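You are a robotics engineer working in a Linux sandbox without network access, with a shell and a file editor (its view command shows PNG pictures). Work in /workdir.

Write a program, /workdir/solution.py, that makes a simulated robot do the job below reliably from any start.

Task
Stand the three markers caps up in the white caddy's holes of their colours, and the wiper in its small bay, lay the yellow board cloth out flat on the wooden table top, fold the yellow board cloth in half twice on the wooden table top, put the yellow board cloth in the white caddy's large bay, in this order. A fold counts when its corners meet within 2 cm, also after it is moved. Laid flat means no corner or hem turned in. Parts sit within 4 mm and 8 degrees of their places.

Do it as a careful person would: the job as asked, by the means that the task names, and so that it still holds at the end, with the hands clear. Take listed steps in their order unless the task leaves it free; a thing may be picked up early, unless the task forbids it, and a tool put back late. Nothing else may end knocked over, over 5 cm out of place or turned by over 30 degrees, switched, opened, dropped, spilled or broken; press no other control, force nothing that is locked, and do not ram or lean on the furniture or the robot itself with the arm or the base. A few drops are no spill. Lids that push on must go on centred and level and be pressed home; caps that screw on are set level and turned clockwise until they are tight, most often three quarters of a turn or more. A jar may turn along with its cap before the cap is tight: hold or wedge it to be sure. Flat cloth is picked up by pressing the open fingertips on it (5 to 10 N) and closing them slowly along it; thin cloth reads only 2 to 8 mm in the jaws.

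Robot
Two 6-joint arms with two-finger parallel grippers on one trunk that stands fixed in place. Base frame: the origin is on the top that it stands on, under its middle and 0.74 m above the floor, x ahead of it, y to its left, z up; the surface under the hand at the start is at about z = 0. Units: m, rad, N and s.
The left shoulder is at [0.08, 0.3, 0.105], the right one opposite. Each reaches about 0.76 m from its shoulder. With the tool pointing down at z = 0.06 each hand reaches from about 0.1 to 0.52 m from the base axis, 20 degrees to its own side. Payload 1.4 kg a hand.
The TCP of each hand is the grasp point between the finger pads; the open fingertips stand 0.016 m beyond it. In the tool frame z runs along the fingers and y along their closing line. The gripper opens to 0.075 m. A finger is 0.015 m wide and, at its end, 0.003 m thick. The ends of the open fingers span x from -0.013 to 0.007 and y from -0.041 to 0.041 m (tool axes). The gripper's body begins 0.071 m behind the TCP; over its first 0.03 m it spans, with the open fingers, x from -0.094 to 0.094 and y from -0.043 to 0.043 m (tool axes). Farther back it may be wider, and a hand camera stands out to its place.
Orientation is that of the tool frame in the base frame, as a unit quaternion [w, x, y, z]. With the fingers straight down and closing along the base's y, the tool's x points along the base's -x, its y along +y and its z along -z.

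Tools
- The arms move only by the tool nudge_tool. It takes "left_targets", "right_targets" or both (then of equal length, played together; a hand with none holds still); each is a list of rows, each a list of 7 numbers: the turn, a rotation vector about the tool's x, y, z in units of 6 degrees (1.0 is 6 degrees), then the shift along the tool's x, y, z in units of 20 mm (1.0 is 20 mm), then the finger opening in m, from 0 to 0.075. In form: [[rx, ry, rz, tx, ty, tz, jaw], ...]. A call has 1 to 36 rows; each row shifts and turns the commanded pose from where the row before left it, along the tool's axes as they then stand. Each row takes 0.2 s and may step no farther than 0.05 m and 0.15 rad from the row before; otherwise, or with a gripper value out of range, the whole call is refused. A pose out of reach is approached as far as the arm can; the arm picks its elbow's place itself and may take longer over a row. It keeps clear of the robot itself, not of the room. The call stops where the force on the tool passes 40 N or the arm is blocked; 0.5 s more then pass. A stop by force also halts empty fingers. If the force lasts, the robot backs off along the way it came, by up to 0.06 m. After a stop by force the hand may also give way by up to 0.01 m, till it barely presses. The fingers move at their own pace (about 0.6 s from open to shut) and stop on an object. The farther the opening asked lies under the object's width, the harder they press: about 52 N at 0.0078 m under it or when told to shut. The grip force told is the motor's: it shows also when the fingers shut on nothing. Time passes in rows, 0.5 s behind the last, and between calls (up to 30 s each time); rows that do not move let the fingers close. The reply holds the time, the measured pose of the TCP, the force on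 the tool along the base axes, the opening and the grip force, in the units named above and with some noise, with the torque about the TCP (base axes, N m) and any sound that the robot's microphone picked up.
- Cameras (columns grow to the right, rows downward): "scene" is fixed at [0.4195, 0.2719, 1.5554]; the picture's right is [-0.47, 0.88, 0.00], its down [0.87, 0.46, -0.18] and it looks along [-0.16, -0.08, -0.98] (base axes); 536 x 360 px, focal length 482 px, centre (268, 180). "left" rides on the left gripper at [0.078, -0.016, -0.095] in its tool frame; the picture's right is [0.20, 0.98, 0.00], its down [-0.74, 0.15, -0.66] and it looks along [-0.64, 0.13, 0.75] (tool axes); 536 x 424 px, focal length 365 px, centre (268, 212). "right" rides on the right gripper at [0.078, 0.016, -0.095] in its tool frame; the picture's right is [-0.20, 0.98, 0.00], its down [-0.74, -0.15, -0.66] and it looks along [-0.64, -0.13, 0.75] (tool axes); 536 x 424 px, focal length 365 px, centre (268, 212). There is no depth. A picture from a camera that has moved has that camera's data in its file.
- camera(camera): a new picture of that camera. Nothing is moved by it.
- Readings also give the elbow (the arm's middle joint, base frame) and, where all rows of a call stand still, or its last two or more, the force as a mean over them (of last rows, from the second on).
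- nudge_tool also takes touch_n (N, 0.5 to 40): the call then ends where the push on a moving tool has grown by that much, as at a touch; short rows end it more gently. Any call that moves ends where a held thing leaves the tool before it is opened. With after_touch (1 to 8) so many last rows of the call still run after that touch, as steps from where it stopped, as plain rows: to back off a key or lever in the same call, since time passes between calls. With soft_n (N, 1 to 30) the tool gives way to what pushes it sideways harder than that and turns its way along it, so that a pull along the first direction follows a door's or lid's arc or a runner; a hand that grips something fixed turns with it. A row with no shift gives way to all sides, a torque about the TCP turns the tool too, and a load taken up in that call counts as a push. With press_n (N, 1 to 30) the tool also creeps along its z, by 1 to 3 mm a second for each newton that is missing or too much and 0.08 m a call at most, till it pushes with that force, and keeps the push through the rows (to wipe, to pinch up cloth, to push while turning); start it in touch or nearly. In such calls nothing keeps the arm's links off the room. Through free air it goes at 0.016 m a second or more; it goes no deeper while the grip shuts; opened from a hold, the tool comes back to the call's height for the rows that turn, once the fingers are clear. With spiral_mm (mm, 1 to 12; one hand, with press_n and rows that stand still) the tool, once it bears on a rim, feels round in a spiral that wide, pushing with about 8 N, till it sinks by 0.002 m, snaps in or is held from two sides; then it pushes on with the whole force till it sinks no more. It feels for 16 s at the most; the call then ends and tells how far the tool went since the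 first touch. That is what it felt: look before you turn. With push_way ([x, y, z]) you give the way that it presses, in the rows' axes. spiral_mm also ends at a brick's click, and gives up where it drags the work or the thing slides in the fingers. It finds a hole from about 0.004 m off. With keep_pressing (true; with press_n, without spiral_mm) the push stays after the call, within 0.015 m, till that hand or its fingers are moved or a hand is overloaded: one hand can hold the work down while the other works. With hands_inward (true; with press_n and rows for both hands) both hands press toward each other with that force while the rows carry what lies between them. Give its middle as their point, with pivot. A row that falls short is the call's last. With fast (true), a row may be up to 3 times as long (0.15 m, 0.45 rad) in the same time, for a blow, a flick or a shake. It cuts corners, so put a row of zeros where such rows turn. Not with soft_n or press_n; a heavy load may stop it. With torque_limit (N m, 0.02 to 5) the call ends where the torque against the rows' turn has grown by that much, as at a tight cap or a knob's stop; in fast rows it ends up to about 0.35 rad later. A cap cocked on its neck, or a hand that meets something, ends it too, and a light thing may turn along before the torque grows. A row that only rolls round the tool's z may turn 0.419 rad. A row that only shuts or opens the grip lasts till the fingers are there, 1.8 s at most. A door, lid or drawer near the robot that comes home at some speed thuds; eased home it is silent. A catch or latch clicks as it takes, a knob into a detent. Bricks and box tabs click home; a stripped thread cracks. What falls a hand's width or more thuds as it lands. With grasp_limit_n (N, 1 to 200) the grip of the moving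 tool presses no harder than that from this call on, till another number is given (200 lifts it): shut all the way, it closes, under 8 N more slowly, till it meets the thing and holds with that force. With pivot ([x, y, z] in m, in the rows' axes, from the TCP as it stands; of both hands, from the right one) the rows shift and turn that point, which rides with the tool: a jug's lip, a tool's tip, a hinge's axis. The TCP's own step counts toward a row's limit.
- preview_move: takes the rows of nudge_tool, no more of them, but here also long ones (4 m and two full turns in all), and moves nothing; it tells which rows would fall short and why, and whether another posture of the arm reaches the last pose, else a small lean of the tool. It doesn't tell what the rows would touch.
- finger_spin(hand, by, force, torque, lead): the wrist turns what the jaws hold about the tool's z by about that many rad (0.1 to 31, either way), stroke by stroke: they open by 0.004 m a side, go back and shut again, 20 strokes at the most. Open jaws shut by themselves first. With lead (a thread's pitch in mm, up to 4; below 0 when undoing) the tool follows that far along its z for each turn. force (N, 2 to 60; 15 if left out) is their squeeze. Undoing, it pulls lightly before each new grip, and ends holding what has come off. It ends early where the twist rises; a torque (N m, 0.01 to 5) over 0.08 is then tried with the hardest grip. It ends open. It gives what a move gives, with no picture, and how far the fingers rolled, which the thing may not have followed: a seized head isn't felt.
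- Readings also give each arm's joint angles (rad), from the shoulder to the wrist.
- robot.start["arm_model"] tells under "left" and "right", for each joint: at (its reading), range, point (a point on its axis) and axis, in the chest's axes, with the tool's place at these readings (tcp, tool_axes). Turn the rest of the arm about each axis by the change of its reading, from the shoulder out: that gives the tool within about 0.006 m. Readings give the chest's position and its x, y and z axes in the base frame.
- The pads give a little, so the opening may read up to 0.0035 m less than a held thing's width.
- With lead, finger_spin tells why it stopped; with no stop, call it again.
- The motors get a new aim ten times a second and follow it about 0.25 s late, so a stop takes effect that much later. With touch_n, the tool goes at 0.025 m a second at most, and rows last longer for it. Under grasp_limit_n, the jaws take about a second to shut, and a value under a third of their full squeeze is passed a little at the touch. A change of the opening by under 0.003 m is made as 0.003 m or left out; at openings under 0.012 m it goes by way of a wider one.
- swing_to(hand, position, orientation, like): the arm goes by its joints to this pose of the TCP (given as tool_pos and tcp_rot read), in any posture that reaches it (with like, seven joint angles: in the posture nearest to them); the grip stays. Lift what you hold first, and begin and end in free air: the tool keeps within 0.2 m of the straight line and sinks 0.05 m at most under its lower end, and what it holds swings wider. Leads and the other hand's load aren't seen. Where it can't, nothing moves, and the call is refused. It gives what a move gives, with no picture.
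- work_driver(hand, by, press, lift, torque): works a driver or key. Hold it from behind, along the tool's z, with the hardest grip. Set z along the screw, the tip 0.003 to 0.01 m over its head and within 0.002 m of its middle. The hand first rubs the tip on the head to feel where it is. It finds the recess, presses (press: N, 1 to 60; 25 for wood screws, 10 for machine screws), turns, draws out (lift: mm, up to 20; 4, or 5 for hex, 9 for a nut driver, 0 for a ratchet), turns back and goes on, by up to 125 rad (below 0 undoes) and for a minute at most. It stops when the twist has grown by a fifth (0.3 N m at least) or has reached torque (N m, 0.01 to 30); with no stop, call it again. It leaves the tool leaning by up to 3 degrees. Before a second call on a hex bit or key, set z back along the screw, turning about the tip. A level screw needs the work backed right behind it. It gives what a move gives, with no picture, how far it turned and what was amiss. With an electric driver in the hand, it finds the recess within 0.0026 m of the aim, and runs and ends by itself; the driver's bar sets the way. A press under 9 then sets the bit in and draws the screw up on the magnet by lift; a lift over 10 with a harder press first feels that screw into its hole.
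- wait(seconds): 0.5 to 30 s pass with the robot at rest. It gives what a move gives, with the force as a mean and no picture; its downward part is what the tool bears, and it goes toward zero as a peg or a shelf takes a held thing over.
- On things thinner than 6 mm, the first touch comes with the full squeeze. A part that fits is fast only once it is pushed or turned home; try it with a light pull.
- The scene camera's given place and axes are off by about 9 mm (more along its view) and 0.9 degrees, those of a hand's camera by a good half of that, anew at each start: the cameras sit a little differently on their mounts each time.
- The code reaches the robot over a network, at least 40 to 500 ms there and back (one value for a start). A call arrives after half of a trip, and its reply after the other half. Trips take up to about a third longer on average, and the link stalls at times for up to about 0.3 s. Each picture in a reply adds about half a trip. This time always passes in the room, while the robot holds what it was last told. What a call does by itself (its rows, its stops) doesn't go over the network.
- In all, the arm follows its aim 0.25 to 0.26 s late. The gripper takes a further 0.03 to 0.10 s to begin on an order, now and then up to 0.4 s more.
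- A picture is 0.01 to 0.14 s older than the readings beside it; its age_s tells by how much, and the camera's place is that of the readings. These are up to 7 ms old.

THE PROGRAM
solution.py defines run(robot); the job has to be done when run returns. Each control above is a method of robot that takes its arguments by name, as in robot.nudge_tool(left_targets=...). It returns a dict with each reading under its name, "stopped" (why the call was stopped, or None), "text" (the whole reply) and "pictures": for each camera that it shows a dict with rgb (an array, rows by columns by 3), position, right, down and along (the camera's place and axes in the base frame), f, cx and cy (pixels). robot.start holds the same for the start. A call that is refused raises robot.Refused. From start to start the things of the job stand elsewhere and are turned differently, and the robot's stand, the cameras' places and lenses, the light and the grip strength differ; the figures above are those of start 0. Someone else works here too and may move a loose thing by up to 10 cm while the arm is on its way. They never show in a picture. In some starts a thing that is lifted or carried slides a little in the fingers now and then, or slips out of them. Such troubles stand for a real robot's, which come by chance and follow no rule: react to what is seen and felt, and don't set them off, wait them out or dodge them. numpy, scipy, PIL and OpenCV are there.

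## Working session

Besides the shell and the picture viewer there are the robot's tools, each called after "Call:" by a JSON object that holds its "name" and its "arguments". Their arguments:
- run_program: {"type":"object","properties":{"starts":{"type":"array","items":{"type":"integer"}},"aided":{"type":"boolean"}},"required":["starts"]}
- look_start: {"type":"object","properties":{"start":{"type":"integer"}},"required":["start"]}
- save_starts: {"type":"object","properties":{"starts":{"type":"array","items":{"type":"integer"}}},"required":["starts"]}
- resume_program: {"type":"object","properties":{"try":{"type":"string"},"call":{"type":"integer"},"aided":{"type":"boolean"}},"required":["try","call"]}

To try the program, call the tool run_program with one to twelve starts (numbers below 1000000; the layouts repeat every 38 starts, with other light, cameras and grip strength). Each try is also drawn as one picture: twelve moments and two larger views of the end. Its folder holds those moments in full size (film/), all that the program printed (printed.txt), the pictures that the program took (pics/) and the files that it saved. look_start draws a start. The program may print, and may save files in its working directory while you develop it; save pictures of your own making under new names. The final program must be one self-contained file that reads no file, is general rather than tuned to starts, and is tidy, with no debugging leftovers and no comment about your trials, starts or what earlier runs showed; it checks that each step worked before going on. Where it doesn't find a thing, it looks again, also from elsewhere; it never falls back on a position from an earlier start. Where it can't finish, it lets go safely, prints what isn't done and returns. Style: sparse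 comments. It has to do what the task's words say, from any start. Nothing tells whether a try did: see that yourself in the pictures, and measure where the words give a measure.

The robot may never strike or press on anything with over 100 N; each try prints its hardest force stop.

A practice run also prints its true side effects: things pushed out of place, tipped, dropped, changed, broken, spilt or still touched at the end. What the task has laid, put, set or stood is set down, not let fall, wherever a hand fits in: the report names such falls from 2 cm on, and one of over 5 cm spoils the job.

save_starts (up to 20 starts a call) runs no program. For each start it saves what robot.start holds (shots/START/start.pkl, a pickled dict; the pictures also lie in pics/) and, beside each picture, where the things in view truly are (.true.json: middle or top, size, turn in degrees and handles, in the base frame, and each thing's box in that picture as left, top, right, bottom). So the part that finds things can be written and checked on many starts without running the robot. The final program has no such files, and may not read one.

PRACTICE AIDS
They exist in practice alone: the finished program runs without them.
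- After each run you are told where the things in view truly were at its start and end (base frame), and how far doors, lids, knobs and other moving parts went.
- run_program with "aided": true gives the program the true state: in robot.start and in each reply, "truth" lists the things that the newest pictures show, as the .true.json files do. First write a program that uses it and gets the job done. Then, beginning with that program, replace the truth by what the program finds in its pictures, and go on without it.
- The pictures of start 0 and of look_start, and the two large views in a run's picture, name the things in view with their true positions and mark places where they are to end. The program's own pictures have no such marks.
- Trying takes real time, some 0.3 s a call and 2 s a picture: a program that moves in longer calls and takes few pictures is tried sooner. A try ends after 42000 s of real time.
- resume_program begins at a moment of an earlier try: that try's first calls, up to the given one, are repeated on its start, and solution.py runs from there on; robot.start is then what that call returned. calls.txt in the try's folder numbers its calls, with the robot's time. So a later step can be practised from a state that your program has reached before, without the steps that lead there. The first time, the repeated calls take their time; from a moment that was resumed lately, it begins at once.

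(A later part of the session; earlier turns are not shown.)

```bash
cd /workdir && python3 dev/unused.py; wc -l solution.py dev/src/*
```

```text
unused arg ring_edges eye
unused def run
unused arg miss self
unused arg parking self
unused arg postures self
unused arg is_open self
unused name _ 556
unused name SPREAD 881
unused name NOISE 882
unused name _ 1346
unused name _ 39
unused name _ 200
unused attr reply 252
unused name _ 320
unused name _ 390
unused name _ 817
unused name _ 978
unused name _ 998
unused name _ 1107
unused name _ 1189
unused name _ 1585
unused name _ 1650
unused name _ 1841
unused name _ 1857
unused name _ 2099
unused name _ 178
unused attr reply 258
unused name _ 610
unused name _ 1806
unused name _ 1899
unused name _ 1944
unused name _ 69
unused name _ 70
unused name _ 1360
unused name _ 72
unused name _ 1621
unused name _ 1987
unused name _ 1514
unused name _ 1514
unused name _ 1515
2172 155 8
  2172 solution.py
   232 dev/src/a_base.py
   174 dev/src/b_motion.py
   231 dev/src/c_vision.py
   233 dev/src/d_things.py
    67 dev/src/e_calibration.py
   106 dev/src/f_bench.py
   258 dev/src/g_parts.py
   144 dev/src/h_outline.py
   419 dev/src/i_hands.py
   289 dev/src/j_cloth.py
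    19 dev/src/k_main.py
  4344 total
```

```bash
cd /workdir && sed -n 1,520p solution.py
```

```text
"""Tidies markers, a wiper and a board cloth into a caddy with a two-armed robot."""
from contextlib import suppress
from copy import copy
from functools import partial
from itertools import cycle, product

import cv2
import numpy as np
from scipy import ndimage
from scipy.optimize import least_squares
from scipy.spatial.transform import Rotation

UP = np.array([0.0, 0.0, 1.0])
DOWN = np.diag([-1.0, 1.0, -1.0])
JOINTS = [0, 1, 3, 4, 5, 6]
ELBOW = np.eye(6)[2]
JAW_OPEN = 0.075
TIP = 0.016
rad = np.radians


class Failed(Exception):
    """A step could not be done."""


class Setback(Failed):
    """Something went amiss that another try may mend."""


def rot(vector):
    return cv2.Rodrigues(np.array(vector, float))[0]


def rotvec(matrix):
    return Rotation.from_matrix(matrix).as_rotvec()


def nearest_rotation(matrix):
    u, _, v = np.linalg.svd(matrix)
    return u @ v


def unit(vector):
    return np.asarray(vector, float) / (np.linalg.norm(vector) + 1e-12)


def distance(a, b):
    return float(np.linalg.norm(np.subtract(a, b)))


def wrap(angle, period=2 * np.pi):
    return (angle + period / 2) % period - period / 2


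def bearing(vector):
    return float(np.arctan2(vector[1], vector[0]))


def heading(angle):
    return np.array([np.cos(angle), np.sin(angle), 0.0])


def at_height(point, z):
    return np.array([point[0], point[1], z], float)


def crossing(lines):
    """The point nearest to these lines, each a point and a way, and how far they miss it."""
    planes, start = [np.eye(3) - np.outer(way, way) for _, way in lines], lines[-1][0]
    pull = sum(plane @ (point - start) for plane, (point, _) in zip(planes, lines))
    nearest = start + np.linalg.lstsq(sum(planes), pull, rcond=1e-6)[0]
    return nearest, max(np.linalg.norm(plane @ (nearest - point)) for plane, (point, _) in zip(planes, lines))


def frame(position, axes):
    pose = np.eye(4)
    pose[:3, :3], pose[:3, 3] = axes, position
    return pose


def flat_frame(x, y, yaw, z=0.0):
    return frame([x, y, z], rot(yaw * UP))


def twist(vector):
    return frame(vector[3:6], rot(vector[:3]))


def inverse(pose):
    return frame(-pose[:3, :3].T @ pose[:3, 3], pose[:3, :3].T)


def apply(pose, points):
    return np.asarray(points, float) @ pose[:3, :3].T + pose[:3, 3]


def shifted(pose, shift):
    return frame(pose[:3, 3] + shift, pose[:3, :3])


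def blend(a, b, share):
    turn = rotvec(a[:3, :3].T @ b[:3, :3])
    return frame(a[:3, 3] + share * (b[:3, 3] - a[:3, 3]), a[:3, :3] @ rot(share * turn))


def pointing(position, yaw, lean=0.0):
    """Tool pose with the fingers down, leaning forward along yaw; the jaws close across yaw."""
    return frame(position, rot(yaw * UP) @ rot([0, -lean, 0]) @ DOWN)


class Camera:
    def __init__(self, pose, picture):
        self.pose, self.f = pose, picture["f"]
        self.centre = np.array([picture["cx"], picture["cy"]]) - 0.5
        self.position = pose[:3, 3]

    def project(self, points):
        local = (np.asarray(points, float) - self.position) @ self.pose[:3, :3]
        return local[..., :2] / np.maximum(local[..., 2:], 1e-3) * self.f + self.centre

    def rays(self, pixels):
        flat = (np.asarray(pixels, float) - self.centre) / self.f
        return np.concatenate([flat, np.ones_like(flat[..., :1])], -1) @ self.pose[:3, :3].T

    def on_plane(self, pixels, z):
        rays = self.rays(pixels)
        return self.position + rays * (z - self.position[2]) / np.minimum(rays[..., 2:], -1e-3)


def given_pose(picture):
    axes = np.array([picture["right"], picture["down"], picture["along"]]).T
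    return frame(picture["position"], nearest_rotation(axes))


class Arm:
    """Kinematics of one arm. Its offsets (six of the joints, three of the base) and its camera mount get calibrated."""

    def __init__(self, side, start):
        model, chest = start["arm_model"][side], np.array(start["chest position"])
        self.side = side
        self.at = np.array(model["at"])[JOINTS]
        self.limits = np.array(model["range"])[JOINTS]
        self.points = np.array(model["point"])[JOINTS] + chest
        self.axes = np.array([unit(a) for a in np.array(model["axis"])[JOINTS]])
        self.home = frame(model["tcp"] + chest, nearest_rotation(np.array(model["tool_axes"]).T))
        self.base = at_height(self.points[0], 0.0)
        self.offsets = np.zeros(9)
        self.jaw = start[side + "_width"]
        self.load = np.zeros((0, 3))
        self.read(start)
        self.given_mount = inverse(self.read_pose) @ given_pose(start["pictures"][side])
        self.mount = self.given_mount

    def read(self, reply):
        w, x, y, z = reply[self.side + "_tcp_rot"]
        self.read_pose = frame(reply[self.side + "_tool_pos"], Rotation.from_quat([x, y, z, w]).as_matrix())
        self.joints = np.array(reply[self.side + "_joint angles"])[JOINTS]
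        self.width, self.squeeze = reply[self.side + "_width"], reply[self.side + "_grasp_force"]

    def links(self, joints, offsets):
        pose, points, axes = frame(offsets[6:], np.eye(3)), [], []
        for point, axis, angle in zip(self.points, self.axes, joints + offsets[:6] - self.at):
            points.append(apply(pose, point))
            axes.append(pose[:3, :3] @ axis)
            turn = rot(axis * angle)
            pose = pose @ frame(point - turn @ point, turn)
        return pose @ self.home, np.array(points), np.array(axes)

    def forward(self, joints):
        """The tool's pose as it is read at these joint readings."""
        return self.links(joints, np.zeros(9))[0]

    def true_pose(self, joints):
        return self.links(joints, self.offsets)[0]

    def skeleton(self, joints):
        """Points along the links, the hand and its camera."""
        pose, points, _ = self.links(joints, self.offsets)
        bends = np.r_[points, apply(pose, [[0, 0, -0.1], [0.1, 0, -0.11], [0, 0, -0.09], [0, 0, -0.02]])]
        return np.concatenate([np.linspace(a, b, int(distance(a, b) / 0.025) + 2) for a, b in zip(bends, bends[1:])])

    def correction(self, joints, offsets=None):
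        return self.links(joints, self.offsets if offsets is None else offsets)[0] @ inverse(self.forward(joints))

    @property
    def pose(self):
        return self.correction(self.joints) @ self.read_pose

    @property
    def position(self):
        return self.pose[:3, 3]

    def solve(self, goal, seed=None, margin=0.02):
        """Joint readings that put the true tool at the goal, or None."""
        if seed is None:
            toward = bearing(goal[:3, 3] - self.base) * self.axes[0, 2]
            seed = [toward, 0.5, 1.4, 1.2, 1.57, 0.0]
        lowest, highest = self.limits[:, 0] + margin + 3 * max(margin, 0) * ELBOW, self.limits[:, 1] - margin
        joints, sizes = seed + ELBOW * max(0.3 - seed[2], 0), [np.inf] * 4
        for _ in range(40):
            pose, points, axes = self.links(joints, self.offsets)
            error = np.r_[goal[:3, 3] - pose[:3, 3], 0.3 * rotvec(goal[:3, :3] @ pose[:3, :3].T)]
            sizes.append(np.linalg.norm(error))
            if sizes[-1] < 1e-4:
                return joints
            if sizes[-1] > 0.9 * sizes[-5]:
                break
            jacobian = np.c_[np.cross(axes, pose[:3, 3] - points), 0.3 * axes].T
            step = np.linalg.solve(jacobian.T @ jacobian + 2e-5 * np.eye(6), jacobian.T @ error)
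            step *= min(1.0, 0.5 / np.abs(step).max())
            joints = np.clip(joints + step, lowest, highest)
        return None

    def within_reach(self, goal, seed=None, margin=0.05):
        """The goal, leaning away from the arm's base (or back) by as little as it takes to reach it."""
        across = np.cross(unit(at_height(goal[:3, 3], 0.0) - self.base), UP)
        for lean in rad([0, 4, 8, 12, 16, 20, -8, 25, 30, -16, 36, 42, 50, 60, 70]):
            pose = frame(goal[:3, 3], rot(across * lean) @ goal[:3, :3])
            if self.solve(pose, seed, margin) is not None:
                return pose
        raise Setback(f"the {self.side} hand cannot reach {np.round(goal[:3, 3], 2)}")

    def trace(self, poses, joints):
        """Joint readings along straight lines through the poses."""
        route, count = [], 4 if len(poses) < 5 else 1
        for a, b in zip(poses, poses[1:]):
            for k in range(count):
                joints = self.solve(blend(a, b, (k + 1) / count), joints, margin=-0.03)
                if joints is None:
                    raise Setback(f"the {self.side} hand cannot reach {np.round(b[:3, 3], 2)}")
                route.append(joints)
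        return route


CLUTTER_TOP, ARM_GAP = 0.095, 0.125
PARK = {"left": rad(45), "right": rad(5)}
HAND_POINTS = np.array([(x, y * side, z) for side in (-1, 1) for x, y, z in (
    (0, 0.04, TIP), (-0.094, 0.043, -0.071), (0.1, 0.043, -0.071), (0.11, 0.03, -0.11), (-0.04, 0.04, -0.18))])


def as_rows(poses, jaws):
    steps = [inverse(a) @ b for a, b in zip(poses, poses[1:])]
    return [np.r_[rotvec(step[:3, :3]) / rad(6), step[:3, 3] / 0.02, min(jaw, JAW_OPEN)].tolist() for step, jaw in zip(steps, jaws)]


class Body:
    """Moves the arms through true poses and keeps their readings."""

    def __init__(self, robot):
        self.robot = robot
        self.left, self.right = Arm("left", robot.start), Arm("right", robot.start)
        self.reply = robot.start
        self.posts = []

    def call(self, tool, **arguments):
        reply = getattr(self.robot, tool)(**arguments)
        if "clock" in reply:
            self.reply = reply
            self.left.read(reply)
            self.right.read(reply)
        return reply

    def play(self, paths, openings=None, **options):
        """Runs paths of read poses, one row a pose. Returns why it stopped early, or None."""
        rows = {}
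        for arm, path in paths.items():
            jaws = [arm.jaw] * len(path) if openings is None else arm.jaw * np.array(openings)
            rows[arm.side + "_targets"], arm.jaw = as_rows([arm.read_pose] + path, jaws), jaws[-1]
        for first in range(0, len(next(iter(rows.values()))), 36):
            stopped = self.call("nudge_tool", **{k: v[first:first + 36] for k, v in rows.items()}, **options)["stopped"]
            if stopped:
                return stopped
        return None

    def follow(self, routes, speed, spin=0.66, **options):
        """Runs equally long lists of joint readings together, in rows that start and end softly."""
        curves = {arm: [arm.read_pose] + [arm.forward(joints) for joints in route] for arm, route in routes.items()}
        cost = np.max([[max(distance(a[:3, 3], b[:3, 3]) / speed, np.linalg.norm(rotvec(a[:3, :3].T @ b[:3, :3])) / spin, 1e-6)
                        for a, b in zip(curve, curve[1:])] for curve in curves.values()], 0)
        times = np.r_[0, np.cumsum(cost)]
        count = int(np.ceil(times[-1] / 0.2))
        weights = np.ones(count + 1 if count > 1 else 1)
        weights[[0, -1]] = 0.5
        marks = np.interp(np.cumsum(weights) / weights.sum() * times[-1], times, np.arange(len(times)))
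        indices = np.minimum(marks.astype(int), len(cost) - 1)
        stopped = self.play({arm: [blend(curve[i], curve[i + 1], m - i) for i, m in zip(indices, marks)]
                             for arm, curve in curves.items()}, **options)
        if not stopped and max(distance(arm.read_pose[:3, 3], curve[-1][:3, 3]) for arm, curve in curves.items()) > 0.035:
            return "the arm fell short"
        return stopped

    def glide(self, routes, speed=0.15, **options):
        """Straight lines through the true poses of each arm's route."""
        return self.follow({arm: arm.trace([arm.pose] + route, arm.joints) for arm, route in routes.items()}, speed, **options)

    def go(self, arm, *route, speed=0.15, **options):
        return self.glide({arm: list(route)}, speed, **options)

    def allows(self, arm, route):
        """Whether the hand can follow the route, with room to spare toward its base."""
        route = [shifted(pose, 0.008 * unit(arm.base - at_height(pose[:3, 3], 0))) for pose in route]
        try:
            poses = [arm.forward(joints) for joints in arm.trace([arm.pose] + route, arm.joints)]
        except Setback:
            return False
        rows = as_rows([arm.read_pose] + poses, [arm.jaw] * len(poses))
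        return "short" not in self.robot.preview_move(**{arm.side + "_targets": rows})["text"]

    def miss(self, arm, goal):
        """How far, seen from above, the load or else the TCP is from where the goal would have it."""
        points = arm.load if len(arm.load) else np.zeros((1, 3))
        return np.linalg.norm((apply(arm.pose, points) - apply(goal, points))[:, :2], axis=1).max()

    def settle(self, arm, goal, tolerance=0.001, tries=4):
        """Friction holds each joint back, but by the same amount whenever it comes from the same side."""
        route = arm.trace([arm.pose, goal, shifted(goal, -0.01 * UP)], arm.joints)
        joints, side = route[3], np.sign(route[-1] - route[3])
        if np.abs(joints - arm.joints).max() > 0.06:
            self.follow({arm: route[:3] + [joints - 0.02 * side]}, 0.1)
        for _ in range(tries):
            self.play({arm: [arm.forward(joints - back * side) for back in (0.018, 0.018, 0.011, 0.005, 0)]})
            if self.miss(arm, goal) < tolerance and abs(arm.position[2] - goal[2, 3]) < 0.003:
                break

    def grip(self, jaws, rows=1, **options):
        for arm, jaw in jaws.items():
            arm.jaw = jaw
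        return self.play({arm: [arm.read_pose] * rows for arm in jaws}, **options)

    def gap(self, left, right):
        """The distance between the arms at these joint readings."""
        return np.linalg.norm(self.left.skeleton(left)[:, None] - self.right.skeleton(right), axis=2).min()

    def headroom(self, arm, joints):
        """How far the hand and its load are above whatever may stand on the table."""
        points = apply(arm.true_pose(joints), np.r_[HAND_POINTS, arm.load])
        tops = np.full(len(points), CLUTTER_TOP)
        for post in self.posts:
            tops = np.maximum(tops, post[2] + np.minimum(0.015, 0.15 - 1.4 * np.linalg.norm(points[:, :2] - post[:2], axis=1)))
        return float((points[:, 2] - tops).min())

    def over_posts(self, pose):
        """The pose, raised if the fingers would come near a standing marker."""
        return shifted(pose, 0.055 * UP * any(distance(pose[:2, 3], post[:2]) < 0.085 for post in self.posts))

    def rise(self, arm, joints):
        """Joint readings on the way straight up from these ones until the hand is clear."""
        route, start = [joints], arm.true_pose(joints)
        for height in np.arange(0.015, 0.2, 0.015):
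            if self.headroom(arm, route[-1]) > 0:
                break
            pose = arm.within_reach(shifted(start, UP * height), route[-1], margin=0.0)
            route.append(arm.solve(pose, route[-1], margin=0.0))
        return route

    def passage(self, arm, start, goal):
        """Joint readings that lead up from the start, over everything and down to the goal."""
        up, down = self.rise(arm, start), self.rise(arm, goal)[::-1]
        shares = np.linspace(0, 1, 21)[1:-1, None]
        for hump in np.arange(0, 0.8, 0.05):
            over = up[-1] + shares * (down[0] - up[-1]) - hump * np.sin(np.pi * shares) * np.eye(6)[1]
            if min(self.headroom(arm, joints) for joints in over) > -0.005:
                break
        return up[1:] + list(over) + down

    def rehearse(self, legs):
        """The routes for these goals in turn, and how near they bring the arms to each other."""
        now, plan, gaps = {arm: arm.joints for arm in (self.left, self.right)}, [], []
        for leg in legs:
            routes = {arm: self.passage(arm, now[arm], goal) for arm, goal in leg.items()}
            longest = max(map(len, routes.values()))
            plan.append({arm: route + route[-1:] * (longest - len(route)) for arm, route in routes.items()})
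            for k in range(longest):
                now.update({arm: route[k] for arm, route in plan[-1].items()})
                gaps.append(self.gap(*now.values()))
        return min(gaps), plan

    def parking(self, arm):
        return arm.solve(pointing(arm.base + 0.2 * heading(PARK[arm.side]) + 0.14 * UP, PARK[arm.side], 0.2))

    def travel(self, goals, speed=0.22):
        """Takes each arm to a pose or to joint readings, from free air to free air. An empty hand gives way."""
        goals = {arm: goal if np.ndim(goal) == 1 else arm.solve(goal) for arm, goal in goals.items()}
        if any(goal is None for goal in goals.values()):
            raise Setback("a place is out of reach")
        singly = [{arm: goal} for arm, goal in goals.items()]
        orders = [[goals]] + [singly, singly[::-1]] * (len(goals) > 1)
        orders += [[{arm: self.parking(arm)}] + sorted(singly, key=lambda leg: arm in leg)
                   for arm in (self.right, self.left) if arm.jaw > 0 and list(goals) != [arm]]
        for _ in range(3):
            plans = []
            for legs in orders:
                plans.append(self.rehearse(legs))
                if plans[-1][0] > min(ARM_GAP, self.gap(self.left.joints, self.right.joints) - 0.005):
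                    break
            stopped = None
            for routes in max(plans, key=lambda plan: plan[0])[1]:
                stopped = stopped or self.follow(routes, speed)
            if not stopped:
                return
        raise Setback(f"an arm was stopped on its way: {stopped}")

    def park(self, *arms):
        for arm in arms:
            arm.jaw = JAW_OPEN
        self.travel({arm: self.parking(arm) for arm in arms})


WOOD = np.array([0.17, 0.0, -0.31])
COLOURS = ("red", "green", "blue")
FINGERTIP = np.array([0.0055, 0.0016, 0.0165])
FINGER_FACES = (
    [(0.006, 0, 0.017), (0.006, 0.0035, 0.017), (0.006, 0.0075, -0.01), (0.005, 0.026, -0.047), (0.008, 0.027, -0.085),
     (0.008, 0, -0.085)],
    [(0.006, 0, 0.017), (-0.006, 0, 0.015), (-0.0215, 0, -0.002), (-0.043, 0, -0.038), (-0.045, 0, -0.07),
     (0.008, 0, -0.085)])


def sample(image, pixels, outside=0.0):
    flat = np.ascontiguousarray(pixels, np.float32).reshape(-1, pixels.shape[-2], 2)
    values = cv2.remap(image, flat, None, cv2.INTER_LINEAR, borderValue=(outside,) * 4)
    return values.reshape(pixels.shape[:-1] + image.shape[2:])


def finger_points(points, width, sign):
    return (np.array(points, float) + [0, width / 2, 0]) * [1, sign, 1]


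class View:
    """A picture, the pose that it was taken from, and its colours relative to white."""

    def __init__(self, picture, arm=None, cast=None):
        self.picture, self.arm = picture, arm
        self.grey = cv2.GaussianBlur(picture["rgb"].astype(np.float32), (0, 0), 0.6)
        self.log = np.log(self.grey + 4) - np.float32(0 if cast is None else cast)
        self.clear = np.ones(self.grey.shape[:2], np.float32)
        self.measured = given_pose(picture) if arm is None else None
        if arm is not None:
            self.joints, self.width = arm.joints, arm.width
            self.read_pose = given_pose(picture) @ inverse(arm.given_mount)
            self.mask_fingers()

    def mask_fingers(self):
        fingers = np.zeros(self.clear.shape, np.uint8)
        for sign in (-1, 1):
            for face in FINGER_FACES:
                outline = self.tool_camera.project(finger_points(face, self.width, sign))
                cv2.fillPoly(fingers, [np.round(outline).astype(np.int32)], 1)
        fingers[int(self.tool_camera.project([0.022, 0.0, -0.071])[1]):] = 1
        self.clear = np.float32(1 - cv2.dilate(fingers, np.ones((7, 7), np.uint8)))

    def hide(self, points, radius):
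        """Marks as out of sight what lies behind balls around these points."""
        camera = self.camera
        for point in points:
            depth = (point - camera.position) @ camera.pose[:3, 2]
            if depth > radius + 0.005:
                cv2.circle(self.clear, np.round(camera.project(point)).astype(int).tolist(), int(radius * camera.f / depth), 0, -1)

    def without(self, colour):
        """This view with all that has the colour marked as out of sight."""
        view = copy(self)
        view.clear = self.clear * (cv2.dilate(self.likeness(colour), np.ones((9, 9), np.uint8)) < 0.5)
        return view

    @property
    def tool_camera(self):
        return Camera(self.arm.mount, self.picture)

    @property
    def camera(self):
        if self.measured is not None:
            return Camera(self.measured, self.picture)
        return Camera(self.arm.correction(self.joints) @ self.read_pose @ self.arm.mount, self.picture)

    def likeness(self, colour):
        """From 0 to 1 for each pixel; 0.5 is the colour's border."""
        a, b = self.log[..., 0] - self.log[..., 1], self.log[..., 2] - self.log[..., 1]
        margin = {
            "red": lambda: np.minimum(a + 0.7 * b, a - b) - 0.3,
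            "green": lambda: -a - np.maximum(b, 0) * 1.5 - 0.22,
            "blue": lambda: b - np.maximum(a, 0) - 0.25,
            "orange": lambda: np.minimum(a - 0.37, -b - 0.25),
            "yellow": lambda: -b - 1.2 * np.maximum(np.abs(a - 0.14) - 0.08, 0) - 0.55,
            "yellowish": lambda: np.minimum(2 * a - b - 0.4, -b - 0.2),
            "wood": lambda: 0.17 - np.hypot(a - WOOD[0], b - WOOD[2]),
            "white": lambda: 0.16 - np.hypot(a, b),
        }[colour]()
        return np.float32(np.clip(0.5 + 2.5 * margin, 0, 1))

    def blobs(self, colour, z, smallest, largest):
        """Outlines, on the plane at height z, of the patches of a colour with an area in this range."""
        mask = np.uint8(self.likeness(colour) * self.clear > 0.5)
        mask = cv2.morphologyEx(mask, cv2.MORPH_CLOSE, np.ones((3, 3), np.uint8))
        camera, found = self.camera, []
        for contour in cv2.findContours(mask, cv2.RETR_EXTERNAL, cv2.CHAIN_APPROX_NONE)[0]:
            if len(contour) >= 6:
                blob = Blob(contour[:, 0], camera, z)
                blob.cut = bool(sample(self.clear, blob.pixels[:, None] + [[2, 0], [-2, 0], [0, 2], [0, -2]]).min() < 0.5)
                if smallest < blob.area < largest:
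                    found.append(blob)
        return found


def find_fingertip(brightness, expected):
    """The pixel of the dark finger's tip near the expected one, or None."""
    x, y = np.round(expected).astype(int)
    if y < 50 or not 50 < x < brightness.shape[1] - 50:
        return None
    window = cv2.resize(brightness[y - 50:y + 70, x - 50:x + 50], None, fx=4, fy=4)
    dark, light = np.percentile(window, 3), np.median(window[:60])
    labels = ndimage.label(window < 0.6 * dark + 0.4 * light)[0]
    if light < 1.6 * dark or not labels[-1].any():
        return None
    rows, columns = np.nonzero(labels == np.bincount(labels[-1])[1:].argmax() + 1)
    top = columns[rows < rows.min() + 12]
    if rows.min() < 8 or np.ptp(top) > 56 or np.ptp(columns[rows < rows.min() + 60]) > 110:
        return None
    return np.array([(top.mean() + 0.5) / 4 + x - 50.5, rows.min() / 4 + y - 50.5])
```

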